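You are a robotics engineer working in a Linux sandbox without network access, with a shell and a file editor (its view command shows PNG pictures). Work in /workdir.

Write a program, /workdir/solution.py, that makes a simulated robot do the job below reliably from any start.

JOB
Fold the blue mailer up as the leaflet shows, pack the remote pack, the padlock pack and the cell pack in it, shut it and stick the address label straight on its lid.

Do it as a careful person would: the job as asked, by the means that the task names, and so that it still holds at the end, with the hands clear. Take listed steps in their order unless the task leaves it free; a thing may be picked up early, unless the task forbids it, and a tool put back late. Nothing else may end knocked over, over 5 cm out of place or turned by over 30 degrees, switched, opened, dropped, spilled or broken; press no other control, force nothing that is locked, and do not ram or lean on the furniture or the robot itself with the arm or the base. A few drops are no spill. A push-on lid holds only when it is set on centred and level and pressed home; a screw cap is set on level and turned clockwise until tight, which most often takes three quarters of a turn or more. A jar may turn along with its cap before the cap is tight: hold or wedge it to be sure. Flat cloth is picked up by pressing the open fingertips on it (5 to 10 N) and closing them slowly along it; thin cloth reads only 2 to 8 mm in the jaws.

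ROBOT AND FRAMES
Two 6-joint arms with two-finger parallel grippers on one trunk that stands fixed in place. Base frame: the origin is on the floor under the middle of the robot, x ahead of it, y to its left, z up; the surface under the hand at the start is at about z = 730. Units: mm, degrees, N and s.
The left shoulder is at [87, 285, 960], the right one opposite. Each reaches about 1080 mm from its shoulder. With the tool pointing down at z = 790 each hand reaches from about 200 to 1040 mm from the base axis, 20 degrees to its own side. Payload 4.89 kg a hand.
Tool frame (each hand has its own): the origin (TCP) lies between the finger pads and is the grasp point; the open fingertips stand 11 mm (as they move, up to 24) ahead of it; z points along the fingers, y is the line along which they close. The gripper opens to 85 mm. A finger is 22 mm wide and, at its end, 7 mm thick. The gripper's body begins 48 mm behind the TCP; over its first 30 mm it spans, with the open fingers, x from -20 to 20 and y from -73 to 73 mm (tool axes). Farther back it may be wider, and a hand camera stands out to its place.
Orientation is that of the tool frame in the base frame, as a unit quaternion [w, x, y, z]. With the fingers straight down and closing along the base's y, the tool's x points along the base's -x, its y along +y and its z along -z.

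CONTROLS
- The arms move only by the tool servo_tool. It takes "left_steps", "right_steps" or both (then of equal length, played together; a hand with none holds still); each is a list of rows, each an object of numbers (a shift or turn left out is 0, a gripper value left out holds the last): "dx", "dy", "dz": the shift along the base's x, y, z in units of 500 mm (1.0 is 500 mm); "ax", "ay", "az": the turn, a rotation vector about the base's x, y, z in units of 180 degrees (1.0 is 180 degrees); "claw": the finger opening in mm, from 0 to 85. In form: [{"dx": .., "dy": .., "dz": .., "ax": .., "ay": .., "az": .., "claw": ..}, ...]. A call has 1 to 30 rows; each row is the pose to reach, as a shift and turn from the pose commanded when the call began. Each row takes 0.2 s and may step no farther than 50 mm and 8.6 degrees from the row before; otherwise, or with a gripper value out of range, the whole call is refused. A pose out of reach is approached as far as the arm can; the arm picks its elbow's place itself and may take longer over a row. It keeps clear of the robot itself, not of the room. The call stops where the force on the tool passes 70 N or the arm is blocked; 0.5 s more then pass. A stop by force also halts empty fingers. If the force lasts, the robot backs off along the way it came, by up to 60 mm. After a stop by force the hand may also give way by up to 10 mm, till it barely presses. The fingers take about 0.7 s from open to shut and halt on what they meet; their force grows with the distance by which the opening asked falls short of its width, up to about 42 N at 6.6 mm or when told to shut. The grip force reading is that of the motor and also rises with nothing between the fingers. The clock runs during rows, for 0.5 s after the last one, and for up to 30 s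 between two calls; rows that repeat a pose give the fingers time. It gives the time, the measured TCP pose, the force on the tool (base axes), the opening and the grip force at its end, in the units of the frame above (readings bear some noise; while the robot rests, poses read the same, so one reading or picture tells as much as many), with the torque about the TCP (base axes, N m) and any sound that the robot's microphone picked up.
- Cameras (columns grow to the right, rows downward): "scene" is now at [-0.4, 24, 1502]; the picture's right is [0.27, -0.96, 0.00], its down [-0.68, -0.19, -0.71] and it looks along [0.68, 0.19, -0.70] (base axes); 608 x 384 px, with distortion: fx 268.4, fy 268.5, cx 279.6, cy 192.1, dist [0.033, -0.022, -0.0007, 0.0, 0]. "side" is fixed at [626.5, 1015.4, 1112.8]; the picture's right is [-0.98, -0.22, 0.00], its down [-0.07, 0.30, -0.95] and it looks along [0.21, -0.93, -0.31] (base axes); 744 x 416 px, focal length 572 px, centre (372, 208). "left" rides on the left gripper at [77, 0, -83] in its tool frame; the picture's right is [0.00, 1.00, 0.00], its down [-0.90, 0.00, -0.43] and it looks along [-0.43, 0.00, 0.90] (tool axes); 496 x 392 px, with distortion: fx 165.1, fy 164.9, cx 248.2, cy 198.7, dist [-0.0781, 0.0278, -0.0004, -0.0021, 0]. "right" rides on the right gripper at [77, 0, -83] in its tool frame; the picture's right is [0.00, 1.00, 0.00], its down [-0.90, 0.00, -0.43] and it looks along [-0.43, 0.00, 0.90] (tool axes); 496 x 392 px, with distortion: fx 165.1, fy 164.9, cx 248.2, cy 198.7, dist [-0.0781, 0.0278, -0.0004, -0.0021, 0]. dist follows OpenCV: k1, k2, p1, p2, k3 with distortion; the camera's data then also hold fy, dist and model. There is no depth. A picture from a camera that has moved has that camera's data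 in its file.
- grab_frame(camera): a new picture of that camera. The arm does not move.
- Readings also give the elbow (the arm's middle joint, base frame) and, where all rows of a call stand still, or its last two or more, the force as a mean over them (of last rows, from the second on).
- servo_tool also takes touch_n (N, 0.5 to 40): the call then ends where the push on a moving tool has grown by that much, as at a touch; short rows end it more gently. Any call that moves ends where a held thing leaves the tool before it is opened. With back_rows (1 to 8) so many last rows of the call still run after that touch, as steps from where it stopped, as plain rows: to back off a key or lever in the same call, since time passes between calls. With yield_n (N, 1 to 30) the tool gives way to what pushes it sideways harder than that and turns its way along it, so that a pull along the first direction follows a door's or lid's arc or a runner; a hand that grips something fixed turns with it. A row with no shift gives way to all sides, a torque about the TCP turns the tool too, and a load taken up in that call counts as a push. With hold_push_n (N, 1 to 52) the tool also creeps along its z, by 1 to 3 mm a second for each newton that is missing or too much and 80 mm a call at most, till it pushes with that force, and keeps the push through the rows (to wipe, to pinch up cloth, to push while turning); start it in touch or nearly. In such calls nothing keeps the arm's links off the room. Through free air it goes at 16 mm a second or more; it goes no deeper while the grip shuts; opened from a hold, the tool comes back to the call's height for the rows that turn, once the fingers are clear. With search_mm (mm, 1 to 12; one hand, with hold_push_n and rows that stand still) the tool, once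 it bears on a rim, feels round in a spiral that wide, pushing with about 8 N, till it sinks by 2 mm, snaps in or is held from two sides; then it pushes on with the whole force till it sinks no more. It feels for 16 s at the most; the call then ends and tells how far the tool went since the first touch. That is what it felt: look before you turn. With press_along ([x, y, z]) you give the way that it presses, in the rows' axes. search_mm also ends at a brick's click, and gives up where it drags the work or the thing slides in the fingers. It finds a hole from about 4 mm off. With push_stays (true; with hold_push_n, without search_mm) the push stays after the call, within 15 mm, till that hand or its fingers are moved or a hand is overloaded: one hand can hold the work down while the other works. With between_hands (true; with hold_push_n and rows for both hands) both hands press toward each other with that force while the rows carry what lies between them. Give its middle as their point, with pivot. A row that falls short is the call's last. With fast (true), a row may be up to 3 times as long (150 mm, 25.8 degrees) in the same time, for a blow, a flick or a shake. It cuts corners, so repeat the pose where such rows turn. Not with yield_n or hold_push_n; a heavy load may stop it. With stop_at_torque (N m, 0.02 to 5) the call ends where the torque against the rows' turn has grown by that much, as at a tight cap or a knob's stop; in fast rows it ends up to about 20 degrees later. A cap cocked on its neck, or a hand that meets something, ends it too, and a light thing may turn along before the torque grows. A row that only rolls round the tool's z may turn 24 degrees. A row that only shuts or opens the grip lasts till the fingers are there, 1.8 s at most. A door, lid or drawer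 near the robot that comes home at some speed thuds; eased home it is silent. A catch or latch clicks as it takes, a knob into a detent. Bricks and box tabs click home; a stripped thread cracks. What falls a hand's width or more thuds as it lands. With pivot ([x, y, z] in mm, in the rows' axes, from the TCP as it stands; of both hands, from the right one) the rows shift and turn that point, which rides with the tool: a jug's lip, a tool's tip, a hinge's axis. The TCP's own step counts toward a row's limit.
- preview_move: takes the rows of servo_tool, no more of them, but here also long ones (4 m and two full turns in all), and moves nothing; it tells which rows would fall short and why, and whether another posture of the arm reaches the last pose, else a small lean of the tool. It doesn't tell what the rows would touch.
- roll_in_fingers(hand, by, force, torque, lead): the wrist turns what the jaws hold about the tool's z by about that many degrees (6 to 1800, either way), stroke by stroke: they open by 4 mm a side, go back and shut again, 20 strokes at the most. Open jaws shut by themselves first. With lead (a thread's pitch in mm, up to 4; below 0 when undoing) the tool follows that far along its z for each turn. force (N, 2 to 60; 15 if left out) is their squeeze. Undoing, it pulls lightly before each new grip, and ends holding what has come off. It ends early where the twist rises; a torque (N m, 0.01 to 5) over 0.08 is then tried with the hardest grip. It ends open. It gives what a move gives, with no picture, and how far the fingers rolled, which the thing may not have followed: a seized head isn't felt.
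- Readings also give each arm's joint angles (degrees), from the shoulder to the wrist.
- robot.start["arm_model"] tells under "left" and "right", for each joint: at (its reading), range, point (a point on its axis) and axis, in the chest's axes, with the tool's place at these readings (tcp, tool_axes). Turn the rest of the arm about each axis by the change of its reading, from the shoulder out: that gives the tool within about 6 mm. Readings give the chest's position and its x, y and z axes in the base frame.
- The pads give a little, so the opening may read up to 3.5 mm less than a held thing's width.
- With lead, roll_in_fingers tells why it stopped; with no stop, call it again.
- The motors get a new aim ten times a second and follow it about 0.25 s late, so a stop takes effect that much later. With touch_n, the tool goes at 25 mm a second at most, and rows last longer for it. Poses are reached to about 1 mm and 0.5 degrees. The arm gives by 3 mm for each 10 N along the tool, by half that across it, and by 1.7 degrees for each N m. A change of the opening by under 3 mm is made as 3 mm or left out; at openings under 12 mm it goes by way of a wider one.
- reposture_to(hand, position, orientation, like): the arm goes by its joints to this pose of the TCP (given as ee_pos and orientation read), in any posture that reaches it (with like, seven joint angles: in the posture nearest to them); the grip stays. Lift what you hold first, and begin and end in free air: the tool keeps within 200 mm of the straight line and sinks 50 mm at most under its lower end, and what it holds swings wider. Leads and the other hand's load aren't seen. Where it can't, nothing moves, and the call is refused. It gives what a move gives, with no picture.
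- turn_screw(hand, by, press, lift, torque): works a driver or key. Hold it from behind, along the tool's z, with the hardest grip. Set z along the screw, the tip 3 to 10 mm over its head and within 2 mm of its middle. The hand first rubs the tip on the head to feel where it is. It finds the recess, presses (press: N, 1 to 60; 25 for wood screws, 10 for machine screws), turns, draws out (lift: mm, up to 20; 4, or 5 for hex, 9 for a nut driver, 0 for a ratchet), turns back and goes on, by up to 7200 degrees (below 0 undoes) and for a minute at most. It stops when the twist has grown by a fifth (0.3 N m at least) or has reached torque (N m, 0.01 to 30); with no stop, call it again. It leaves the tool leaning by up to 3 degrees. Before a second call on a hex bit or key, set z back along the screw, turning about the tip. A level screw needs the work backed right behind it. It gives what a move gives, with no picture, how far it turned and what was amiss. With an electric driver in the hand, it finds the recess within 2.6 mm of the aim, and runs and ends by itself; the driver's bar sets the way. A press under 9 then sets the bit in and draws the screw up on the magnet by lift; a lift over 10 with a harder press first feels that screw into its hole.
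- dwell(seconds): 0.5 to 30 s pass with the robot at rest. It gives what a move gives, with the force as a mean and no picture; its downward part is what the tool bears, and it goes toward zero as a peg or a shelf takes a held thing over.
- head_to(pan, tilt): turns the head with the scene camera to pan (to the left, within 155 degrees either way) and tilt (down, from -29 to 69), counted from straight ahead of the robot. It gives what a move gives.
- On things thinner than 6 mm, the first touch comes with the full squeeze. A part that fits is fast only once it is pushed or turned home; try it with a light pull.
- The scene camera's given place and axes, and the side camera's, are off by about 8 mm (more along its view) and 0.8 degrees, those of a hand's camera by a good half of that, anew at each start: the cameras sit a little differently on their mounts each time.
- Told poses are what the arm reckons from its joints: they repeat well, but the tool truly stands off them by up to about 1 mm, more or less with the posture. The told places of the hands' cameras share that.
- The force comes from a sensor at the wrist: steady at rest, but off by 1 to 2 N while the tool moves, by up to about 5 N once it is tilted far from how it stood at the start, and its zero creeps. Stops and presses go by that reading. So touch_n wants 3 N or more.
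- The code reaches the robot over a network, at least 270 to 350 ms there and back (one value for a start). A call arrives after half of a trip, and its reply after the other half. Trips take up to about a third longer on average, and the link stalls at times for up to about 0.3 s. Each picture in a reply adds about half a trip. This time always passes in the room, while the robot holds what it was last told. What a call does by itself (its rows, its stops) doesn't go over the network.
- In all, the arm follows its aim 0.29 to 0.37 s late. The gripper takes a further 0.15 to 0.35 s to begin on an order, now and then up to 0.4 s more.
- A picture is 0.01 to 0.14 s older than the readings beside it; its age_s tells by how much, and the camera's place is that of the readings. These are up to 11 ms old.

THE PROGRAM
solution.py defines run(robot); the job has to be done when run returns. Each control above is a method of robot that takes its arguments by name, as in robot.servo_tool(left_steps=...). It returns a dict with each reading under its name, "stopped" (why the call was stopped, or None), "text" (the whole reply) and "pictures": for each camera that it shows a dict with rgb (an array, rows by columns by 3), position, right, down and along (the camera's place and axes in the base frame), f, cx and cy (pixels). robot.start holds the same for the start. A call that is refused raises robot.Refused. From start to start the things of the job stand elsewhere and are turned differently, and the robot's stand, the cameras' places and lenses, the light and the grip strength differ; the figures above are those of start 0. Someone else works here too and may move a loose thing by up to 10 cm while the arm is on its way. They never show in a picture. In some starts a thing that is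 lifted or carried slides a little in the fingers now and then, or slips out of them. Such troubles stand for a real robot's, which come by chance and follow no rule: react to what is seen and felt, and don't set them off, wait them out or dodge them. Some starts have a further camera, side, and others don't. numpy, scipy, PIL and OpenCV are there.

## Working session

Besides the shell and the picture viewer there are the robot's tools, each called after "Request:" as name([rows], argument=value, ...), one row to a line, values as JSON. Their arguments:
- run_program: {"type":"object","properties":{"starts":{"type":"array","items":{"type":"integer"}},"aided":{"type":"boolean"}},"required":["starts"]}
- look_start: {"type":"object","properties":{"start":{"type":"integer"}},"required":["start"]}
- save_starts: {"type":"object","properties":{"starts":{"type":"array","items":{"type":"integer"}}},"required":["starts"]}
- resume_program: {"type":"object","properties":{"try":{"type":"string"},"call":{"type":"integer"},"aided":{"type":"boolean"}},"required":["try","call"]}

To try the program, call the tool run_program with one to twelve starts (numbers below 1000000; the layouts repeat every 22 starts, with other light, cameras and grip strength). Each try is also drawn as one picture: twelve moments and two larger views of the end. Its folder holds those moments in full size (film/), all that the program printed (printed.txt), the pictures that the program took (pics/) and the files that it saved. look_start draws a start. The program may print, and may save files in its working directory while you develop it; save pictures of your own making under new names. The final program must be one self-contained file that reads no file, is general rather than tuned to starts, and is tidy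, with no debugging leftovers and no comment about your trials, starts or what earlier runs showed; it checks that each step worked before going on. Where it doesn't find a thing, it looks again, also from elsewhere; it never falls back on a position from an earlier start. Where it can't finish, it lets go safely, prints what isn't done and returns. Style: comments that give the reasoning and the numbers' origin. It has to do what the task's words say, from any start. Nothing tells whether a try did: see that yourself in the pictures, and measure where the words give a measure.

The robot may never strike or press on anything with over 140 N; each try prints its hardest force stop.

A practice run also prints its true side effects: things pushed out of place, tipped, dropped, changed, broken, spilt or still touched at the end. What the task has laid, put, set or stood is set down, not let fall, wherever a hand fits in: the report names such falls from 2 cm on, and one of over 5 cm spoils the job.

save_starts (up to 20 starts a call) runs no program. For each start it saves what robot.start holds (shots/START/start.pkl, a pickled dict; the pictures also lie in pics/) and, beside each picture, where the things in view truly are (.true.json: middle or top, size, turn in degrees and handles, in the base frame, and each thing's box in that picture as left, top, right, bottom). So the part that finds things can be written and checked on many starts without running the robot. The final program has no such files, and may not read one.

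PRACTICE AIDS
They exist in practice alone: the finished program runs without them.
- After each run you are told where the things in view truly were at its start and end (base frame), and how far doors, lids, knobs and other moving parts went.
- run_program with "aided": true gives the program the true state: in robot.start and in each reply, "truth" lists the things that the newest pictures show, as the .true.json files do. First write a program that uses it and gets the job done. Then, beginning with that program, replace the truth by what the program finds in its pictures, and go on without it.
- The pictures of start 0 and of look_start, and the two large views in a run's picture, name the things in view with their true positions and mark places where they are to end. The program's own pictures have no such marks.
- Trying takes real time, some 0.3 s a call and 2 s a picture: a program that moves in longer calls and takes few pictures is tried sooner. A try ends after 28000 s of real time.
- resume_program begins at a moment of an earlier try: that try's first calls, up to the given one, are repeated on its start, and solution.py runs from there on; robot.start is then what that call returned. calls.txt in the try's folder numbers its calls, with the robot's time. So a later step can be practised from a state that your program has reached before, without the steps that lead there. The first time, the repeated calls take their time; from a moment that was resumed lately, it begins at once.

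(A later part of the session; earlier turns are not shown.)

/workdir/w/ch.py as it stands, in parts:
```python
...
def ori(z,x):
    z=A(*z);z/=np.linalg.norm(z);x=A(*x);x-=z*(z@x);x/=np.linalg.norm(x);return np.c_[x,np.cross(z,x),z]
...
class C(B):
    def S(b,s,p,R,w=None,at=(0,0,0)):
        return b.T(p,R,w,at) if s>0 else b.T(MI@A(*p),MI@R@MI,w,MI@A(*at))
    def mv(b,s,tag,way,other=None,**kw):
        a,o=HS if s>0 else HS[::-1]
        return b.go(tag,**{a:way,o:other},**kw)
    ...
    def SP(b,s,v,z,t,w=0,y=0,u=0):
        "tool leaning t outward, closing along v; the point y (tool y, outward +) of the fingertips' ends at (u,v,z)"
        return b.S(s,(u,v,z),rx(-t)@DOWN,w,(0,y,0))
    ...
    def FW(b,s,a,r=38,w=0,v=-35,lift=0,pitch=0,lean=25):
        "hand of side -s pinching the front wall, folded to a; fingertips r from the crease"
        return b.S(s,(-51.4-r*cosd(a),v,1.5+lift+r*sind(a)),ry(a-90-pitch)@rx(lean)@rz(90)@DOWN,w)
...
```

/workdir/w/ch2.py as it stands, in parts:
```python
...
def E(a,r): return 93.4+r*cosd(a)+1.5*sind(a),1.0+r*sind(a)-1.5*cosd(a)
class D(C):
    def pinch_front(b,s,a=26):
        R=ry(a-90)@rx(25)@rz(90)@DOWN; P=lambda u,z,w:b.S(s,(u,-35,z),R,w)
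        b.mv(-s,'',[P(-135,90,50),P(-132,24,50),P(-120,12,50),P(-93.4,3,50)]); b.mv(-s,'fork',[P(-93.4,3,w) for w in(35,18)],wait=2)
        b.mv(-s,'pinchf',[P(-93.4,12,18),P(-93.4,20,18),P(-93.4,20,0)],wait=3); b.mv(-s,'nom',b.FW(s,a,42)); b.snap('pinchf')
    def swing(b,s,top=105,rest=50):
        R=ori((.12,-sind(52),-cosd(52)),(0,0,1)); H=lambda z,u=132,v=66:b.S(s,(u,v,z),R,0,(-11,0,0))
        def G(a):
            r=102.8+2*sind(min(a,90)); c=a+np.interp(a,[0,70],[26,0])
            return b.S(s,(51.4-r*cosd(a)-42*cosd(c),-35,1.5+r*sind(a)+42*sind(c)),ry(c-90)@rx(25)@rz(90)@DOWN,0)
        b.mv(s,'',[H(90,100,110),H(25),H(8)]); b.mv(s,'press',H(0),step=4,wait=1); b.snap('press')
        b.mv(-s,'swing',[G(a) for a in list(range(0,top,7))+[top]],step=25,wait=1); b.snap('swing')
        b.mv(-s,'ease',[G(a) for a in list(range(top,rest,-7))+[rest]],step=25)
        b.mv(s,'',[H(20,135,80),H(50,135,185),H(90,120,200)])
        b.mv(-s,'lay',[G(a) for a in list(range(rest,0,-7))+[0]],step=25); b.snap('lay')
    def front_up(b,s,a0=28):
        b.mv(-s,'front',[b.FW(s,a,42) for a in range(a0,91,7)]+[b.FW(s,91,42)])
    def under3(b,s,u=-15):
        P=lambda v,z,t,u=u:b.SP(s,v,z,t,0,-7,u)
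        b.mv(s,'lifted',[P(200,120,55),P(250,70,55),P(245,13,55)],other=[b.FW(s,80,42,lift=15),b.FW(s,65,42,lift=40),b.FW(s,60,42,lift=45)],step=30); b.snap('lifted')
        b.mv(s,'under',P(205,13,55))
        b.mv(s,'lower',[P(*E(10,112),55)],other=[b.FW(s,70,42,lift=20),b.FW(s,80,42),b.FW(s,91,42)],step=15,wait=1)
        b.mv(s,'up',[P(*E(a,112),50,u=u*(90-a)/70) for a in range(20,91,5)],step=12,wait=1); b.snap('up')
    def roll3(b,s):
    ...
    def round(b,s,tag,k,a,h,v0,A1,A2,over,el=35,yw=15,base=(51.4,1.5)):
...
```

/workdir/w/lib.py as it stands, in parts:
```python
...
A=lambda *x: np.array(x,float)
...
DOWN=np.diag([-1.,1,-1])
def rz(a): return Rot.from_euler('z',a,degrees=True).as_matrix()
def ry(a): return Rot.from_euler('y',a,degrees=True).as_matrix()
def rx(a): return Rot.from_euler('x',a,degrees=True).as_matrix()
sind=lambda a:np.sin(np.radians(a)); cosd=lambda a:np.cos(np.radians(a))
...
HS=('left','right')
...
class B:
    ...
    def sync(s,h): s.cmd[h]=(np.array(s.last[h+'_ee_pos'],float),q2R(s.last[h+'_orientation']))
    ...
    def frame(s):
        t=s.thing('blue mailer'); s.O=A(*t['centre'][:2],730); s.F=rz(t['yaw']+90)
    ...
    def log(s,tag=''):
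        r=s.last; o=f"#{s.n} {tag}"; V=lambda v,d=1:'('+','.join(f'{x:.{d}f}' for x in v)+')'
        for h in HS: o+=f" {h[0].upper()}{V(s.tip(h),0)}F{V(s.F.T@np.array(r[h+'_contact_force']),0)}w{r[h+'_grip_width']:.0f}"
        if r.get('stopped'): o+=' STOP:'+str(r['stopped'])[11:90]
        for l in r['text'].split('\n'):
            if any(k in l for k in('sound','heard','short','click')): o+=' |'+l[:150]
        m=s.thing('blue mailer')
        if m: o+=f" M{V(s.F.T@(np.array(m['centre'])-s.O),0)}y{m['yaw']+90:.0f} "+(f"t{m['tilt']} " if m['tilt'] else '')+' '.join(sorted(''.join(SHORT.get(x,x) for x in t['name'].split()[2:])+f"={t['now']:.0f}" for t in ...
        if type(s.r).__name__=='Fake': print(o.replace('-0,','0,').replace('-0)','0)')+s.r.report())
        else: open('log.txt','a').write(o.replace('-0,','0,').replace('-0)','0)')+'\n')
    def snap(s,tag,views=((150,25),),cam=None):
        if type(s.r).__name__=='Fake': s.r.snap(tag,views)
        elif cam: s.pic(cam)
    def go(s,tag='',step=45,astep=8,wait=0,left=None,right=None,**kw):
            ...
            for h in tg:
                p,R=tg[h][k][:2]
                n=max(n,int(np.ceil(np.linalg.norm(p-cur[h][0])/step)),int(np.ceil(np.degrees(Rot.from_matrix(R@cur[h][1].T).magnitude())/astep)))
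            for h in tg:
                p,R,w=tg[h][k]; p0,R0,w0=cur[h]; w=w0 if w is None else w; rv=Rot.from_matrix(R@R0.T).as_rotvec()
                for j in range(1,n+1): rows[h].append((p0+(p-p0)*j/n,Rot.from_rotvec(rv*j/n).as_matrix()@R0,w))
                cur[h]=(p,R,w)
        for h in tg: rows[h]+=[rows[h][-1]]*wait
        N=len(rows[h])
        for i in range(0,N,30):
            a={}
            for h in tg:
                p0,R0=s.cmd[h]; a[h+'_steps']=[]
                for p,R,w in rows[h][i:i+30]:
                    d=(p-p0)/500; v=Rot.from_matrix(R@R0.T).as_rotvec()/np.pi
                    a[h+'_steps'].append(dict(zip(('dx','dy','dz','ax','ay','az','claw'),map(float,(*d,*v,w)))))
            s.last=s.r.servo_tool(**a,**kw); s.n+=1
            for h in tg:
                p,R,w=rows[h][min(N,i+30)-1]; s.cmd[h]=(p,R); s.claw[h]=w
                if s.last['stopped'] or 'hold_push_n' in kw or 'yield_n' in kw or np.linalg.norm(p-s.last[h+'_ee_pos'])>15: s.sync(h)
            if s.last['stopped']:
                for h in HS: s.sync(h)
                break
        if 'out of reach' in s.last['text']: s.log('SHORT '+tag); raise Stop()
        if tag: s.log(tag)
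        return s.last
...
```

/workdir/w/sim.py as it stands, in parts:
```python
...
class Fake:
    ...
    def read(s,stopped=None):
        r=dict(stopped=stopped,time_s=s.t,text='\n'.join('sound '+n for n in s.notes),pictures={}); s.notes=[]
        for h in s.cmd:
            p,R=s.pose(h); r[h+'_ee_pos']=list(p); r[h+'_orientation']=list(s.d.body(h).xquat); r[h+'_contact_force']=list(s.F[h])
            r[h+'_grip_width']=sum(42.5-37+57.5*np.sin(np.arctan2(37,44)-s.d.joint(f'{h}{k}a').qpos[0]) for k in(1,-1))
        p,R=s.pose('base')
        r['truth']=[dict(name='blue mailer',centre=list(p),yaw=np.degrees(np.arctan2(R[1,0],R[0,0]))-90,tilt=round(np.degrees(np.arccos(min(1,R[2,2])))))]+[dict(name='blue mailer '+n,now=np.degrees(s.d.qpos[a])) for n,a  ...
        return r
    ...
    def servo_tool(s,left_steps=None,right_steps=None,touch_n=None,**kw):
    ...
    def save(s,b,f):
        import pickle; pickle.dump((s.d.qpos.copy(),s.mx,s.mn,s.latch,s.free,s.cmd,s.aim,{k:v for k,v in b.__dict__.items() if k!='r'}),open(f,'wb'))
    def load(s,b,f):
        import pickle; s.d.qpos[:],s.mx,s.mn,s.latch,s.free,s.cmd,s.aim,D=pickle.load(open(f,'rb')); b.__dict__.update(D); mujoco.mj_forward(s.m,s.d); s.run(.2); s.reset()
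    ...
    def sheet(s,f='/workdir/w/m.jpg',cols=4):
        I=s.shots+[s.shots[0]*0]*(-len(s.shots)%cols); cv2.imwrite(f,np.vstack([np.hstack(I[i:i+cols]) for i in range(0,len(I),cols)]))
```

Request:
resume_program(try="010_start2", call=4, aided=true)

```text
start 2: the program ran to its end; ended at 111 s after 42 calls; force stops 0; side effects: order box front is still touched; picture: runs/021_start2/film.png
truly, at the start (base frame, mm): blue mailer middle [773.0, 171.0, 731.0], turned -91.0 degrees; remote pack middle [723.0, -89.0, 739.0], turned -84.0 degrees; blue mailer inside top [777.0, 171.0, 733.0], turned -91.0 degrees; padlock pack middle [910.0, -1.0, 738.0], turned 45.0 degrees; cell pack middle [658.0, 10.0, 738.0], turned -90.0 degrees; address label middle [926.0, 446.0, 806.0], turned -72.0 degrees; blue mailer left front ear middle [694.0, 285.0, 731.0], turned to -0.0 degrees (shut 90.0, open 0.0); green lead middle [727.0, -170.0, 734.0]; blue mailer left inner wall middle [777.0, 365.0, 731.0], turned to -0.0 degrees (shut 90.0, open 0.0); blue mailer left wall top middle [776.0, 331.0, 731.0], turned to -0.0 degrees (shut 90.0, open 0.0); blue mailer left outer wall middle [776.0, 296.0, 731.0], turned to -0.0 degrees (shut 90.0, open 0.0); blue mailer right front ear middle [689.0, 60.0, 731.0], turned to -0.0 degrees (shut 90.0, open 0.0); blue mailer front wall middle [690.0, 173.0, 731.0], turned to 0.0 degrees (shut 90.0, open 0.0); black lead middle [726.0, -275.0, 734.0]; blue mailer right inner wall middle [769.0, -23.0, 731.0], turned to -0.0 degrees (shut 90.0, open 0.0); blue mailer right wall top middle [770.0, 11.0, 731.0], turned to -0.0 degrees (shut 90.0, open 0.0)
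truly, at the end (base frame, mm): blue mailer middle [688.0, 201.0, 732.0], turned -91.0 degrees; remote pack middle [723.0, -89.0, 739.0], turned -84.0 degrees; blue mailer inside top [692.0, 201.0, 733.0], turned -91.0 degrees; padlock pack middle [910.0, -1.0, 738.0], turned 45.0 degrees; cell pack middle [606.0, 13.0, 738.0], turned -89.0 degrees; address label middle [926.0, 446.0, 806.0], turned -72.0 degrees; blue mailer right wall top middle [686.0, 111.0, 795.0], turned to 87.7 degrees (shut 90.0, open 0.0); blue mailer front wall middle [636.0, 202.0, 763.0], turned to 89.4 degrees (shut 90.0, open 0.0); blue mailer right inner wall middle [686.0, 115.0, 764.0], turned to 91.7 degrees (shut 90.0, open 0.0); blue mailer right outer wall middle [686.0, 107.0, 763.0], turned to 89.5 degrees (shut 90.0, open 0.0); blue mailer left front ear middle [638.0, 314.0, 762.0], turned to 0.0 degrees (shut 90.0, open 0.0); blue mailer right front ear middle [657.0, 111.0, 762.0], turned to 89.4 degrees (shut 90.0, open 0.0); blue mailer right back ear middle [750.0, 110.0, 767.0], turned to 89.1 degrees (shut 90.0, open 0.0); blue mailer left outer wall middle [690.0, 326.0, 732.0], turned to 0.4 degrees (shut 90.0, open 0.0); blue mailer left wall top middle [690.0, 361.0, 732.0], turned to -0.0 degrees (shut 90.0, open 0.0); blue mailer back wall middle [766.0, 200.0, 749.0], turned to 33.3 degrees (shut 90.0, open 0.0)
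truly, parts that move: blue mailer left front ear turns from 90 (shut) to 0 (open) degrees: -0 at the start, -0 to -0 on the way, 0 at the end; blue mailer left inner wall turns from 90 (shut) to 0 (open) degrees: -0 at the start, -0 to -0 on the way, -0 at the end; blue mailer left wall top turns from 90 (shut) to 0 (open) degrees: -0 at the start, -0 to -0 on the way, -0 at the end; blue mailer left outer wall turns from 90 (shut) to 0 (open) degrees: -0 at the start, -0 to 0.6 on the way, 0.4 at the end; blue mailer right front ear turns from 90 (shut) to 0 (open) degrees: -0 at the start, -0 to 172 on the way, 89.4 at the end; blue mailer front wall turns from 90 (shut) to 0 (open) degrees: 0 at the start, 0 to 90.3 on the way, 89.4 at the end; blue mailer right inner wall turns from 90 (shut) to 0 (open) degrees: -0 at the start, -0 to 108.3 on the way, 91.7 at the end; blue mailer right wall top turns from 90 (shut) to 0 (open) degrees: -0 at the start, -0 to 99.7 on the way, 87.7 at the end
```

```bash
/workdir/w/lg
```

```text
/workdir/runs/021_start2
#1 clear L(-175,42,100)F(-1,-3,0)w0 R(65,-88,104)F(0,0,-1)w0 M(-2,-1,2)y-1 
#5 fork L(-93,36,3)F(-1,-4,-1)w18 R(89,-199,120)F(0,0,-1)w0 M(1,0,3)y-2 t1 
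#6 pinchf L(-93,36,20)F(0,-4,1)w4 R(89,-199,120)F(0,0,-1)w0 M(0,0,3)y-1 t1 f=20
#7 nom L(-90,35,20)F(-3,-4,1)w4 R(89,-199,120)F(0,0,-1)w0 M(4,0,3)y-1 t1 f=21
#9 press L(-89,35,20)F(-1,-4,1)w4 R(133,-59,11)F(-1,-1,4)w0 M(4,1,3)y-1 t1 f=21
#10 swing L(87,34,148)F(-4,-3,8)w4 R(133,-59,11)F(2,1,3)w0 M(67,0,53)y-2 t95 RO=-14 b=95 f=13
#11 ease L(-38,36,116)F(1,-3,-1)w3 R(133,-58,11)F(0,1,4)w0 M(24,0,41)y-2 t44 b=41 f=12 lid=4
#13 lay L(-90,36,20)F(-2,-4,2)w4 R(120,-193,98)F(0,0,-1)w0 M(6,1,2)y-1 t1 f=21
#14 front L(-49,35,48)F(4,-1,10)w5 R(120,-193,98)F(0,0,-1)w0 M(10,2,1)y-1 b=39 f=83
#16 bear90 L(-51,37,47)F(-1,2,9)w3 R(46,-91,42)F(0,-3,0)w0 M(2,5,1)y0 RbE=87 b=41 f=90
#17 bear L(-51,37,47)F(-1,2,9)w3 R(66,-60,27)F(-1,-1,1)w0 M(2,5,1)y0 RbE=160 b=25 f=90
#18 bearoff L(-51,37,47)F(0,2,9)w3 R(39,-159,72)F(0,1,-1)w0 M(2,5,1)y0 RbE=83 f=90
#20 fear90 L(-50,36,48)F(0,0,9)w3 R(-24,-92,32)F(0,-1,0)w0 M(2,4,1)y0 RbE=83 RfE=90 b=31 f=89
#21 fear L(-52,37,47)F(-3,3,10)w3 R(-37,-61,32)F(5,-3,0)w0 M(0,3,1)y-2 RbE=83 RfE=172 b=32 f=90
#22 fearoff L(-51,37,47)F(-1,2,9)w3 R(-16,-160,57)F(0,1,-1)w0 M(0,3,1)y-2 RbE=83 RfE=92 b=32 f=90
#23 lifted L(-73,36,82)F(-1,-2,-1)w3 R(-15,-249,7)F(0,0,-1)w0 M(-3,3,22)y-1 t23 RfE=92 f=37
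#24 under L(-73,36,82)F(0,-2,-1)w3 R(-15,-208,7)F(0,-1,-1)w0 M(-2,3,22)y-1 t23 RO=2 RbE=83 RfE=92 f=38
#25 lower L(-50,34,47)F(0,-3,10)w3 R(-15,-208,13)F(0,0,-1)w0 M(2,2,1)y-1 RI=5 RO=10 RT=6 RfE=92 b=33 f=89
#26 up L(-50,35,47)F(0,-3,10)w3 R(-1,-99,107)F(0,-2,-1)w0 M(2,2,1)y-1 RI=6 RO=83 RT=7 RbE=83 RfE=92 b=33 f=89
#27 open L(-50,35,47)F(0,-3,11)w3 R(0,-120,84)F(1,0,0)w68 M(2,2,1)y-1 RI=4 RO=85 RT=5 RbE=85 RfE=92 b=33 f=89
#28 x50 L(-50,35,47)F(0,-3,10)w3 R(0,-77,73)F(0,-2,0)w68 M(2,2,1)y-1 RI=13 RO=90 RT=34 RbE=90 RfE=92 b=33 f=89
#29 two L(-50,35,47)F(0,-2,10)w3 R(0,-73,68)F(0,-1,1)w69 M(2,2,1)y-1 RI=13 RO=90 RT=44 RbE=90 RfE=92 b=33 f=89
#30 x135 L(-51,35,47)F(-1,-1,1)w3 R(0,-74,35)F(-1,1,2)w41 STOP:row 14 (right hand): the held thing left the tool; the commanded pose is now th M(2,2,1)y-1 RI=32 RO=90 RT=100 RbE=90 RfE=91 b=33 f=89
#31 down L(-50,35,48)F(-1,-1,1)w3 R(0,-78,8)F(0,1,1)w34 M(2,2,2)y-1 RI=57 RO=90 RT=100 RbE=90 RfE=90 b=33 f=89
#32 w28 L(-50,34,48)F(0,-4,1)w3 R(0,-80,9)F(-2,2,0)w28 M(2,1,2)y-1 RI=63 RO=89 RT=98 RbE=89 RfE=90 b=33 f=89
#33 w22 L(-50,35,48)F(0,-2,1)w3 R(0,-84,9)F(-1,1,-1)w32 STOP:row 3 (right hand): the held thing left the tool; the commanded pose is now the M(2,2,2)y-1 RI=78 RO=89 RT=86 RbE=88 RfE=89 b=33 f=89
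#34 w16 L(-50,34,48)F(-1,-4,1)w3 R(0,-86,9)F(-1,5,1)w18 M(2,1,2)y-1 RI=96 RO=89 RT=76 RbE=89 RfE=89 b=33 f=89
#35 w10 L(-50,35,48)F(0,-3,0)w3 R(0,-89,10)F(0,3,1)w9 M(2,1,2)y-1 RI=108 RO=90 RT=72 RbE=89 RfE=90 b=33 f=89
#36 w0 L(-50,34,48)F(0,-4,0)w3 R(0,-89,9)F(-1,4,1)w9 M(2,1,2)y-1 RI=106 RO=90 RT=74 RbE=89 RfE=90 b=33 f=89
#38 open L(-50,35,48)F(0,-1,1)w3 R(0,-90,9)F(0,1,0)w30 M(2,2,2)y-1 RI=101 RO=90 RT=78 RbE=89 RfE=90 b=33 f=89
#39 away L(-50,35,48)F(0,-1,1)w3 R(0,-90,85)F(0,2,-1)w30 M(2,2,2)y-1 RI=101 RO=90 RT=78 RbE=89 RfE=90 b=33 f=89
#41 top L(-50,35,47)F(1,-1,-1)w3 R(0,-87,66)F(-2,0,11)w0 |heard: click M(2,2,2)y-1 RI=92 RO=90 RT=88 RbE=90 RfE=90 b=33 f=89
#42 off L(-50,35,48)F(0,-1,0)w3 R(0,-88,85)F(0,0,-1)w0 M(2,2,2)y-1 RI=92 RO=90 RT=88 RbE=89 RfE=89 b=33 f=89
```

```bash
cd /workdir/w; python3 - <<'E'
s=open('lib.py').read()
old=s[s.index("        N=len(rows[h])\n"):s.index("        if 'out of reach'")]
new='''        N=len(rows[h]); i=0
        while i<N:
            a={}
            for h in tg:
                p0,R0=s.cmd[h]; a[h+'_steps']=[]
                for p,R,w in rows[h][i:i+30]:
                    d=(p-p0)/500; v=Rot.from_matrix(R@R0.T).as_rotvec()/np.pi
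                    a[h+'_steps'].append(dict(zip(('dx','dy','dz','ax','ay','az','claw'),map(float,(*d,*v,w)))))
            s.last=s.r.servo_tool(**a,**kw); s.n+=1
            if type(s.r).__name__!='Fake': open('text.txt','a').write(f'#{s.n} {tag}\\n'+s.last['text']+'\\n')
            for h in tg:
                p,R,w=rows[h][min(N,i+30)-1]; s.cmd[h]=(p,R); s.claw[h]=w
                if 'hold_push_n' in kw or 'yield_n' in kw: s.sync(h)
            st=s.last['stopped']
            if st:
                for h in HS: s.sync(h)
                if 'left the tool' not in st: break
                s.log('  (left)'); i=min(N-1,i+int(st.split()[1])-1)
                i=min(range(max(0,i-3),i+1),key=lambda k:sum(np.linalg.norm(rows[h][k][0]-s.cmd[h][0])+3*np.degrees(Rot.from_matrix(rows[h][k][1]@s.cmd[h][1].T).magnitude()) for h in tg)-k*1e-3)
            elif 'out of reach' in s.last['text']: break
            else: i+=30
'''
s=s.replace(old,new).replace("str(r['stopped'])[11:90]","str(r['stopped'])[:60]")
open('lib.py','w').write(s)
s=open('ch2.py').read()
s=s.replace("P(-93.4,3,50)","P(-89.2,3,50)").replace("P(-93.4,","P(-89.2,").replace("; b.mv(-s,'nom',b.FW(s,a,42))","")
s=s.replace("R=ori((.12,-sind(52),-cosd(52)),(0,0,1)); H=lambda z,u=132,v=66","R=ori((.08,-sind(52),-cosd(52)),(0,0,1)); H=lambda z,u=140,v=68").replace("top=105,rest=50","top=102,rest=45")
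s+='''    def back_up(b,s,a0=25,top=99,r=110):
        R=ori((.12,-cosd(22),-sind(22)),(-1,0,0))
        P=lambda a,v=104:b.S(s,(51.4+r*cosd(a)+12*sind(a),v,1.5+r*sind(a)-12*cosd(a)),R,0)
        b.mv(s,'',[b.S(s,(60,170,95),R,0),P(a0+15,175),P(a0,165)]); b.mv(s,'bu0',P(a0)); b.snap('bu0')
        for k,q in enumerate(((a0+10,66),(70,86),(90,top+1))): b.mv(s,'bu',[P(a) for a in range(*q,5)],step=15,wait=1)
        b.snap('bu')
        b.mv(s,'buoff',[P(80),P(80,175)])
    def WP(b,s,w=0,lift=0,z=32,u=-5,dv=0):
        return b.S(s,(u,90.1+dv,z+lift),ry(-15)@DOWN,w)
    def wall_pinch(b,s):
        b.mv(s,'',[b.WP(s,36,70,dv=60),b.WP(s,36,60),b.WP(s,36)]); b.mv(s,'wpinch',b.WP(s,0),wait=3)
    def wall_release(b,s):
        b.mv(s,'',b.WP(s,36),wait=2); b.mv(s,'wrel',b.WP(s,36,65))
    def front_release(b,s):
        b.mv(-s,'frel',b.FW(s,90,42,36),wait=2); b.mv(-s,'',[b.FW(s,90,100,36)])
    def under4(b,s,u=0):
        P=lambda v,z,t,u=u:b.SP(s,v,z,t,0,-7,u)
        b.mv(s,'lifted',[P(200,120,55),P(250,70,55),P(245,13,55)],other=[b.WP(-s),b.WP(-s,0,35)],step=30); b.snap('lifted')
        b.mv(s,'under',P(205,13,55))
        b.mv(s,'lower',[P(*E(10,112),55)],other=[b.WP(-s)],step=15,wait=1)
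        b.mv(s,'up',[P(*E(a,112),50) for a in range(20,91,5)],step=12,wait=1); b.snap('up')
    def tuck(b,s,top=135,lean=30,v=25):
        def G(t,l=0,r=28,w=0):
            K=A(51.4-99*sind(l),v,63.9+99*cosd(l)); c=l+t
            return b.S(s,K+r*A(-sind(c),0,cosd(c)),ry(-c)@rx(-lean)@rz(-90)@DOWN,w)
        b.mv(s,'',[G(25,0,130,50),G(0,0,95,50),G(0,0,28,50)]); b.mv(s,'tpinch',G(0),wait=3); b.snap('tp')
        L=lambda t:np.interp(t,[0,70,top],[0,0,-18])
        b.mv(s,'tuck',[G(t,L(t)) for t in list(range(0,top,7))+[top]],wait=1); b.snap('tuck')
        b.mv(s,'tease',[G(t,L(t)) for t in range(top,69,-7)]); b.mv(s,'topen',G(72,0,28,40),wait=2); b.mv(s,'toff',G(72,0,95,40))
    def lid_hold(b,s):
        R=ori((0,-sind(35),-cosd(35)),(0,0,-1)); P=lambda z,v=90.5:b.S(s,(0,v,z),R,60,(11,0,0))
        b.mv(s,'',[P(110,125),P(72)]); b.mv(s,'lhold',P(63),step=4,wait=1); b.snap('lhold')
    def shut(b,s,v=15):
        def G(l,t,ra,rb):
            d=A(-sind(l),cosd(l)); K=A(51.4,63.9)+99*d; e=A(-sind(l+t),cosd(l+t))
            a=K-ra*d+1.5*A(d[1],-d[0]); c=K+rb*e+1.5*A(e[1],-e[0]); y=a-c; w=np.linalg.norm(y); m=(a+c)/2
            return b.S(s,(m[0],v,m[1]),ry(-np.degrees(np.arctan2(y[1],y[0])))@rz(-90)@DOWN,w)
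        def F(l,ra,tilt,w=85,back=0,z=0):
            d=A(-sind(l),cosd(l)); a=A(51.4,63.9)+(99-ra)*d+(1.5+back)*A(d[1],-d[0])
            return b.S(s,(a[0],v,a[1]+z),ry(-tilt)@rz(-90)@DOWN,w,(0,w/2,0))
        b.mv(s,'',[F(0,25,5,back=10,z=70),F(0,25,5,back=10)]); b.snap('s0')
        b.mv(s,'s25',[F(l,25,5) for l in range(0,26,5)],step=12); b.snap('s25')
        b.mv(s,'s40',[G(30,72,25,48),G(36,82,27,46),G(41,92,29,44)],wait=2)
        b.mv(s,'s48',[G(44,102,30,42),G(47,109,31,40),G(50,114,32,38)],wait=2); b.snap('s50')
        b.mv(s,'s64',[G(l,114,32,38) for l in(54,58,62,64)],wait=1); b.snap('s64',cam='side')
        b.mv(s,'sopen',[F(64,32,25,w) for w in(50,60,70,80)],wait=1)
        b.mv(s,'s88',[F(l,28,np.interp(l,[64,85],[25,0]),80) for l in(68,72,76,80,84,88)],step=8,wait=1); b.snap('s88')
        b.mv(s,'s92',F(92,28,0,80),wait=1); b.mv(s,'soff',F(90,28,0,80,z=50)); b.snap('end',cam='side')
'''
open('ch2.py','w').write(s)
E
cat > t2.py <<'E'
from ch2 import *; from sim import *
r=Fake(y=230); b=D(r); b.frame(); s=-1
b.snap=lambda t,cam=None:None
b.pinch_front(s); b.swing(s); b.front_up(s)
b.round(s,'bear',1,42,30,89.8,34,28,14)
b.round(s,'fear',-1,90,30,89.8,34,28,2)
b.under3(s); b.roll3(s); del b.snap; r.save(b,'s2.pk')
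E
cat > t4.py <<'E'
from ch2 import *; from sim import *
r=Fake(y=230); b=D(r); r.load(b,'s2.pk'); s=-1; r.latch['front wall']=89
V=((235,25),)
b.snap=lambda t,cam=None:r.snap(t,V)
b.back_up(s); b.wall_pinch(s); b.front_release(s); s=1; V=((125,25),)
b.round(s,'bear',1,89,30,89.8,34,28,2)
b.round(s,'fear',-1,89,30,89.8,34,28,2)
b.under4(s); b.roll3(s); del b.snap; r.save(b,'s3.pk'); r.sheet()
E
python3 t2.py | cut -c1-230 | head -13; python3 t4.py | cut -c1-250
```

```text
#2 fork L(-89,35,3)F(0,0,0)w18 R(-130,-330,259)F(0,0,0)w85 M(2,0,3)y-0 t1  q5=268 
#3 pinchf L(-89,35,20)F(0,0,1)w3 R(-130,-330,259)F(0,0,0)w85 M(0,0,2)y-0 t1 f=25 q5=261 frontwall~Lpad:12
#5 press L(-89,35,20)F(0,0,1)w3 R(141,-62,12)F(0,3,15)w-0 M(0,0,2)y-0 f=25 q5=260 frontwall~Lpad:12 lid~Rpad:4
#6 swing L(81,35,145)F(-2,-2,2)w3 R(141,-62,12)F(1,0,14)w-0 M(62,0,54)y179 t101 b=99 f=2 lid=2 q5=260 frontwall~Lpad:10 lid~Rpad:4
#7 ease L(-46,34,109)F(1,-2,-1)w3 R(141,-62,12)F(0,1,14)w-0 M(15,-1,39)y0 t44 b=42 f=10 lid=2 frontwall~Lpad:9 lid~Rpad:4
#9 lay L(-89,35,20)F(0,0,2)w3 R(121,-193,99)F(0,0,0)w0 M(0,0,2)y0 t1 b=46 f=25 q5=260 frontwall~Lpad:11
#10 front L(-51,35,44)F(0,0,2)w3 R(121,-193,99)F(0,0,0)w0 M(0,0,2)y-0 t1 b=46 f=90 frontwall~Lpad:11
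#12 bear90 L(-50,36,44)F(0,3,1)w3 R(55,-93,42)F(0,-3,-1)w-0 M(1,0,4)y1 t1 RbE=100 b=54 f=90 frontwall~Lpad:11 Rpad~table:56 Rcpl~table:13 Rbackear~Rpad:4
#13 bear L(-50,35,44)F(1,1,2)w3 R(73,-60,23)F(-1,-1,2)w-0 M(1,1,3)y1 t1 RbE=180 b=23 f=89 frontwall~Lpad:10 Rbackear~Rpad:2
#14 bearoff L(-51,35,44)F(0,0,2)w3 R(50,-160,73)F(0,0,0)w-0 M(0,0,3)y-0 t1 RbE=102 b=46 f=89 frontwall~Lpad:9 Rbackear~Rpad:0
#16 fear90 L(-50,35,44)F(0,2,1)w3 R(-23,-92,32)F(0,-1,0)w-0 M(1,1,3)y0 t1 RbE=102 RfE=97 b=46 f=89 frontwall~Lpad:12 Rfrontear~Rpad:2
#17 fear L(-51,35,44)F(-1,1,1)w3 R(-38,-60,32)F(2,-1,0)w-0 M(0,0,3)y-0 t1 RbE=102 RfE=178 b=46 f=89 frontwall~Lpad:9 Rfrontear~Rpad:3
#18 fearoff L(-51,35,44)F(0,0,1)w3 R(-15,-160,56)F(0,0,0)w-0 M(0,0,3)y-0 t2 RbE=102 RfE=100 b=46 f=89 frontwall~Lpad:8 Rfrontear~Rpad:2
#39 bu0 L(-51,35,43)F(-1,1,0)w3 R(156,-104,37)F(0,-1,0)w-0 M(0,1,3)y0 t2 RI=90 RO=90 RT=90 RbE=90 RfE=90 b=44 f=89 frontwall~Lpad:6 Rlidwing~Rcpl:2
#40 bu L(-51,35,45)F(-4,2,4)w4 R(109,-104,96)F(4,-2,-2)w-0 M(-1,-3,11)y-2 t4 LO=2 RI=90 RO=90 RT=90 RbE=90 RfE=90 RlidW=15 b=45 f=91 lid=26 frontwall~Lpad:18 Rlidwing~Rfol:4 Rlidwing~Rpad:6
#41 bu L(-51,36,44)F(-4,2,2)w4 R(74,-105,110)F(4,-3,-1)w0 M(-2,-5,11)y-4 t4 LO=2 RI=90 RO=90 RT=90 RbE=90 RfE=90 RlidW=33 b=45 f=91 lid=58 frontwall~Lpad:18 Rlidwing~Rpad:6
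#42 bu L(-51,35,43)F(-3,1,-1)w5 R(54,-104,112)F(3,-1,1)w-0 M(-3,-5,10)y-5 t4 RI=90 RO=90 RT=90 RbE=90 RfE=90 RlidW=20 b=44 f=91 lid=81 frontwall~Lpad:22 Rlidwing~Rpad:12
#43 buoff L(-51,35,43)F(0,0,0)w3 R(82,-175,108)F(0,0,0)w-0 M(0,1,5)y-0 t2 RI=90 RO=90 RT=90 RbE=90 RfE=90 RlidW=13 b=44 f=89 lid=39 frontwall~Lpad:5 Rlidwing~Rpad:3
#45 wpinch L(-51,34,43)F(1,-2,0)w3 R(-5,-90,32)F(-1,2,0)w9 M(0,1,4)y-0 t2 RI=90 RO=90 RT=90 RbE=89 RfE=89 RlidW=13 b=44 f=89 lid=39 frontwall~Lpad:6 Rinnerwall~Rpad:15 Routerwall~Rpad:33
#46 frel L(-51,35,44)F(0,0,0)w36 R(-5,-90,32)F(0,0,0)w9 M(0,0,4)y-0 t2 RI=90 RO=90 RT=90 RbE=89 RfE=89 RlidW=13 b=44 f=89 lid=40 Routerwall~Rpad:33 Rinnerwall~Rpad:26
#49 bear90 L(24,92,32)F(0,0,0)w0 R(-5,-90,32)F(0,0,0)w9 M(1,0,5)y0 t3 RI=90 RO=90 RT=90 RbE=89 RfE=89 RlidW=13 b=44 f=89 lid=39 Routerwall~Rpad:31 Rinnerwall~Rpad:23
#50 bear L(39,60,32)F(0,0,0)w0 R(-5,-90,32)F(0,0,0)w9 M(1,0,5)y0 t3 RI=90 RO=90 RT=90 RbE=89 RfE=89 RlidW=13 b=44 f=89 lid=39 Routerwall~Rpad:32 Rinnerwall~Rpad:19
#51 bearoff L(16,160,57)F(0,0,0)w-0 R(-5,-90,32)F(0,0,0)w9 M(1,0,5)y0 t4 RI=90 RO=90 RT=90 RbE=89 RfE=89 RlidW=13 b=44 f=89 lid=39 Routerwall~Rpad:35 Rinnerwall~Rpad:23
#53 fear90 L(-24,92,32)F(0,1,0)w-0 R(-5,-90,32)F(0,-1,-1)w9 M(1,0,5)y0 t4 LfE=97 RI=90 RO=90 RT=90 RbE=89 RfE=89 RlidW=13 b=44 f=89 lid=39 Routerwall~Rpad:32 Rinnerwall~Rpad:26 Lfrontear~Lpad:2
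#54 fear L(-39,60,32)F(2,0,0)w-0 R(-5,-90,32)F(-2,-1,0)w9 M(-1,0,6)y1 t5 LfE=180 RI=90 RO=90 RT=90 RbE=89 RfE=89 RlidW=13 b=44 f=89 lid=39 Lfrontear~Lpad:7 Routerwall~Rpad:22 Rinnerwall~Rpad:28
#55 fearoff L(-16,160,57)F(0,0,0)w-0 R(-5,-90,32)F(0,0,0)w9 M(1,0,6)y-0 t5 LfE=102 RI=90 RO=90 RT=90 RbE=89 RfE=89 RlidW=13 b=44 f=89 lid=39 Lfrontear~Lpad:2 Routerwall~Rpad:29 Rinnerwall~Rpad:22
#56 lifted L(0,249,7)F(0,0,0)w0 R(-5,-90,67)F(0,0,0)w9 M(0,0,41)y-0 t5 LfE=102 RI=90 RO=90 RT=90 RbE=89 RfE=89 RlidW=13 b=44 f=89 lid=39 Routerwall~Rpad:28 Rinnerwall~Rpad:28
#57 under L(0,209,7)F(0,0,0)w0 R(-5,-90,67)F(0,0,-1)w9 M(0,0,41)y0 t5 LfE=102 RI=90 RO=90 RT=90 RbE=89 RfE=89 RlidW=13 b=44 f=89 lid=39 Routerwall~Rpad:32 Rinnerwall~Rpad:20
#58 lower L(0,208,13)F(0,1,-1)w-0 R(-5,-90,32)F(0,-1,0)w9 M(1,0,8)y0 t6 LI=7 LO=2 LT=8 LfE=102 RI=90 RO=91 RT=90 RbE=90 RfE=90 RlidW=13 b=44 f=89 lid=39 Linnerwall~Lpad:2 Routerwall~Rpad:21 Rinnerwall~Rpad:24
#59 up L(0,99,108)F(0,0,0)w0 R(-5,-90,32)F(0,0,0)w9 M(1,0,7)y0 t5 LI=2 LT=29 LfE=102 RI=90 RO=90 RT=90 RbE=89 RfE=89 RlidW=13 b=44 f=89 lid=39 Linnerwall~Lpad:2 Routerwall~Rpad:32 Rinnerwall~Rpad:28
#60 open L(0,120,84)F(0,0,0)w68 R(-5,-90,32)F(0,0,0)w9 M(1,0,7)y0 t6 LI=2 LT=29 LfE=102 RI=90 RO=90 RT=90 RbE=89 RfE=89 RlidW=13 b=44 f=89 lid=39 Routerwall~Rpad:27 Rinnerwall~Rpad:28
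#61 x50 L(0,76,73)F(0,0,0)w68 R(-5,-90,32)F(0,0,0)w9 M(1,0,7)y0 t6 LI=2 LT=29 LfE=102 RI=90 RO=90 RT=90 RbE=89 RfE=89 RlidW=13 b=44 f=89 lid=39 Routerwall~Rpad:19 Rinnerwall~Rpad:26
#62 two L(0,72,67)F(0,0,0)w68 R(-5,-90,32)F(0,0,0)w9 M(1,0,7)y0 t6 LI=2 LT=29 LfE=102 RI=90 RO=90 RT=90 RbE=89 RfE=89 RlidW=13 b=44 f=89 lid=39 Routerwall~Rpad:19 Rinnerwall~Rpad:18
#63 x135 L(0,74,33)F(0,0,0)w41 R(-5,-90,32)F(0,0,0)w9 M(1,0,7)y0 t6 LI=2 LT=29 LfE=102 RI=90 RO=90 RT=90 RbE=89 RfE=89 RlidW=13 b=44 f=89 lid=39 Routerwall~Rpad:20 Rinnerwall~Rpad:19
#64 down L(0,78,9)F(0,0,2)w34 R(-5,-90,32)F(0,0,-1)w9 M(1,0,7)y0 t6 LI=2 LT=29 LfE=102 RI=90 RO=90 RT=90 RbE=89 RfE=89 RlidW=13 b=44 f=89 lid=39 Routerwall~Rpad:19 Rinnerwall~Rpad:20 base~Lpad:1
#65 w28 L(0,81,9)F(0,0,1)w28 R(-5,-90,32)F(0,0,-1)w9 M(1,0,7)y0 t5 LI=2 LT=29 LfE=102 RI=90 RO=90 RT=90 RbE=89 RfE=89 RlidW=13 b=44 f=89 lid=39 Routerwall~Rpad:18 Rinnerwall~Rpad:18 base~Lpad:1
#66 w22 L(0,84,9)F(0,0,1)w22 R(-5,-90,32)F(0,0,-1)w9 M(2,0,7)y0 t5 LI=2 LT=29 LfE=102 RI=90 RO=90 RT=90 RbE=89 RfE=89 RlidW=13 b=44 f=89 lid=39 base~Lpad:1 Routerwall~Rpad:18 Rinnerwall~Rpad:18
#67 w16 L(0,87,9)F(0,0,1)w16 R(-5,-90,31)F(0,0,-1)w9 M(2,0,7)y0 t5 LI=2 LT=29 LfE=102 RI=90 RO=90 RT=90 RbE=89 RfE=89 RlidW=13 b=44 f=89 lid=39 Routerwall~Rpad:18 Rinnerwall~Rpad:19 base~Lpad:5
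#68 w10 L(0,90,9)F(0,0,1)w10 R(-5,-90,32)F(0,-1,-1)w9 M(1,0,7)y0 t5 LI=2 LT=29 LfE=94 RI=90 RO=90 RT=90 RbE=89 RfE=89 RlidW=13 b=44 f=89 lid=39 Routerwall~Rpad:18 Rinnerwall~Rpad:24 base~Lpad:1
#69 w0 L(0,90,9)F(0,0,1)w3 R(-5,-90,31)F(0,0,-1)w9 M(1,0,7)y0 t6 LI=2 LT=29 LfE=90 RI=90 RO=90 RT=90 RbE=89 RfE=89 RlidW=13 b=44 f=89 lid=39 base~Lpad:2 Lfrontear~Lpad:6 Routerwall~Rpad:17 Rinnerwall~Rpad:25
#70 open L(0,90,9)F(0,0,1)w30 R(-5,-90,31)F(0,0,-1)w9 M(2,0,7)y0 t5 LI=2 LT=29 LfE=101 RI=90 RO=90 RT=90 RbE=89 RfE=89 RlidW=13 b=44 f=89 lid=39 base~Lpad:2 Routerwall~Rpad:17 Rinnerwall~Rpad:25
#71 away L(0,90,85)F(0,0,0)w30 R(-5,-90,32)F(0,0,0)w9 M(1,0,7)y0 t6 LI=2 LT=29 LfE=102 RI=90 RO=90 RT=90 RbE=89 RfE=89 RlidW=13 b=44 f=89 lid=39 Routerwall~Rpad:17 Rinnerwall~Rpad:24
#73 top L(0,88,60)F(0,0,0)w0 R(-5,-90,32)F(0,0,0)w9 M(1,0,7)y0 t6 LI=2 LT=29 LfE=102 RI=90 RO=90 RT=90 RbE=89 RfE=89 RlidW=13 b=44 f=89 lid=39 Routerwall~Rpad:19 Rinnerwall~Rpad:21
#74 off L(0,88,85)F(0,0,0)w-0 R(-5,-90,32)F(0,0,0)w9 M(1,0,7)y0 t6 LI=2 LT=29 LfE=102 RI=90 RO=90 RT=90 RbE=89 RfE=89 RlidW=13 b=44 f=89 lid=39 Routerwall~Rpad:17 Rinnerwall~Rpad:18
```

```bash
cd /workdir
tail -2 runs/021_start2/calls.txt; cat > solution.py <<'E'
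import sys; sys.path.insert(0,'/workdir/w')
from ch2 import *
def run(robot):
    b=D(robot); b.frame(); T=b.T; s=-1; b.claw['left']=0
    try:
        b.back_up(s,a0=14); b.pic('side'); b.pic('right')
    except Stop: pass
E
```

```text
45 109.7 s servo_tool
46 110.8 s servo_tool
```

Request:
resume_program(try="021_start2", call=46, aided=true)

```text
start 2: the program ran to its end; ended at 125 s after 8 calls; force stops 1, the hardest at 70 N; side effects: order box front is still touched; picture: runs/022_start2/film.png
truly, at the start (base frame, mm): blue mailer middle [773.0, 171.0, 731.0], turned -91.0 degrees; remote pack middle [723.0, -89.0, 739.0], turned -84.0 degrees; blue mailer inside top [777.0, 171.0, 733.0], turned -91.0 degrees; padlock pack middle [910.0, -1.0, 738.0], turned 45.0 degrees; cell pack middle [658.0, 10.0, 738.0], turned -90.0 degrees; address label middle [926.0, 446.0, 806.0], turned -72.0 degrees; blue mailer left front ear middle [694.0, 285.0, 731.0], turned to -0.0 degrees (shut 90.0, open 0.0); green lead middle [727.0, -170.0, 734.0]; blue mailer left inner wall middle [777.0, 365.0, 731.0], turned to -0.0 degrees (shut 90.0, open 0.0); blue mailer left wall top middle [776.0, 331.0, 731.0], turned to -0.0 degrees (shut 90.0, open 0.0); blue mailer left outer wall middle [776.0, 296.0, 731.0], turned to -0.0 degrees (shut 90.0, open 0.0); blue mailer right front ear middle [689.0, 60.0, 731.0], turned to -0.0 degrees (shut 90.0, open 0.0); blue mailer front wall middle [690.0, 173.0, 731.0], turned to 0.0 degrees (shut 90.0, open 0.0); black lead middle [726.0, -275.0, 734.0]; blue mailer right inner wall middle [769.0, -23.0, 731.0], turned to -0.0 degrees (shut 90.0, open 0.0); blue mailer right wall top middle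 [770.0, 11.0, 731.0], turned to -0.0 degrees (shut 90.0, open 0.0)
truly, at the end (base frame, mm): blue mailer middle [687.0, 200.0, 733.0], turned -91.0 degrees; remote pack middle [723.0, -89.0, 739.0], turned -84.0 degrees; blue mailer inside top [691.0, 200.0, 735.0], turned -91.0 degrees; padlock pack middle [910.0, -1.0, 738.0], turned 45.0 degrees; cell pack middle [606.0, 13.0, 738.0], turned -89.0 degrees; address label middle [926.0, 446.0, 806.0], turned -72.0 degrees; blue mailer front wall middle [636.0, 202.0, 765.0], turned to 89.8 degrees (shut 90.0, open 0.0); blue mailer left front ear middle [638.0, 314.0, 761.0], turned to 0.0 degrees (shut 90.0, open 0.0); blue mailer right lid wing middle [812.0, 97.0, 820.0], turned to 29.1 degrees (shut 90.0, open 0.0); blue mailer left outer wall middle [690.0, 325.0, 732.0], turned to 1.1 degrees (shut 90.0, open 0.0); blue mailer right back ear middle [744.0, 109.0, 772.0], turned to 89.1 degrees (shut 90.0, open 0.0); blue mailer right front ear middle [656.0, 111.0, 765.0], turned to 89.4 degrees (shut 90.0, open 0.0); blue mailer right wall top middle [685.0, 111.0, 798.0], turned to 87.7 degrees (shut 90.0, open 0.0); blue mailer back wall middle [762.0, 199.0, 755.0], turned to 42.5 degrees (shut 90.0, open 0.0); blue mailer right inner wall middle [686.0, 114.0, 768.0], turned to 91.7 degrees (shut 90.0, open 0.0); blue mailer left wall top middle [691.0, 360.0, 732.0], turned to 0.0 degrees (shut 90.0, open 0.0)
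truly, parts that move: blue mailer left front ear turns from 90 (shut) to 0 (open) degrees: -0 at the start, -0 to -0 on the way, 0 at the end; blue mailer left inner wall turns from 90 (shut) to 0 (open) degrees: -0 at the start, -0 to -0 on the way, -0 at the end; blue mailer left wall top turns from 90 (shut) to 0 (open) degrees: -0 at the start, -0 to -0 on the way, 0 at the end; blue mailer left outer wall turns from 90 (shut) to 0 (open) degrees: -0 at the start, -0 to 1.1 on the way, 1.1 at the end; blue mailer right front ear turns from 90 (shut) to 0 (open) degrees: -0 at the start, -0 to 172 on the way, 89.4 at the end; blue mailer front wall turns from 90 (shut) to 0 (open) degrees: 0 at the start, 0 to 91.2 on the way, 89.8 at the end; blue mailer right inner wall turns from 90 (shut) to 0 (open) degrees: -0 at the start, -0 to 108.3 on the way, 91.7 at the end; blue mailer right wall top turns from 90 (shut) to 0 (open) degrees: -0 at the start, -0 to 99.7 on the way, 87.7 at the end
```

```bash
/workdir/w/lg
```

```text
/workdir/runs/022_start2
#2 bu0 L(-53,34,49)F(0,-1,0)w3 R(162,-108,22)F(1,-8,15)w0 M(-1,1,2)y-1 t1 RI=92 RT=88 RbE=89 RfE=89 f=90
#3 bu L(-53,33,49)F(-4,0,1)w4 R(111,-105,94)F(5,-1,-4)w0 M(1,-3,9)y-3 t6 RI=92 RO=90 RT=88 RbE=89 RlidW=38 b=43 f=91 lid=10
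#4 bu L(-52,33,48)F(0,-1,0)w3 R(73,-104,109)F(0,0,-1)w0 M(-1,-1,3)y-1 t1 RI=92 RO=90 RT=88 RbE=89 RfE=89 RlidW=29 b=42 f=90
#5 bu L(-52,33,48)F(0,0,0)w3 R(53,-104,111)F(1,-1,-2)w0 M(-1,-1,3)y-1 t1 RI=92 RO=90 RT=88 RbE=89 RfE=89 RlidW=29 b=42 f=90
#6 buoff L(-52,33,48)F(-1,-1,0)w3 R(82,-175,107)F(0,1,-1)w0 M(-1,-1,3)y-1 t1 RI=92 RT=88 RbE=89 RfE=89 RlidW=29 b=42 f=90
```

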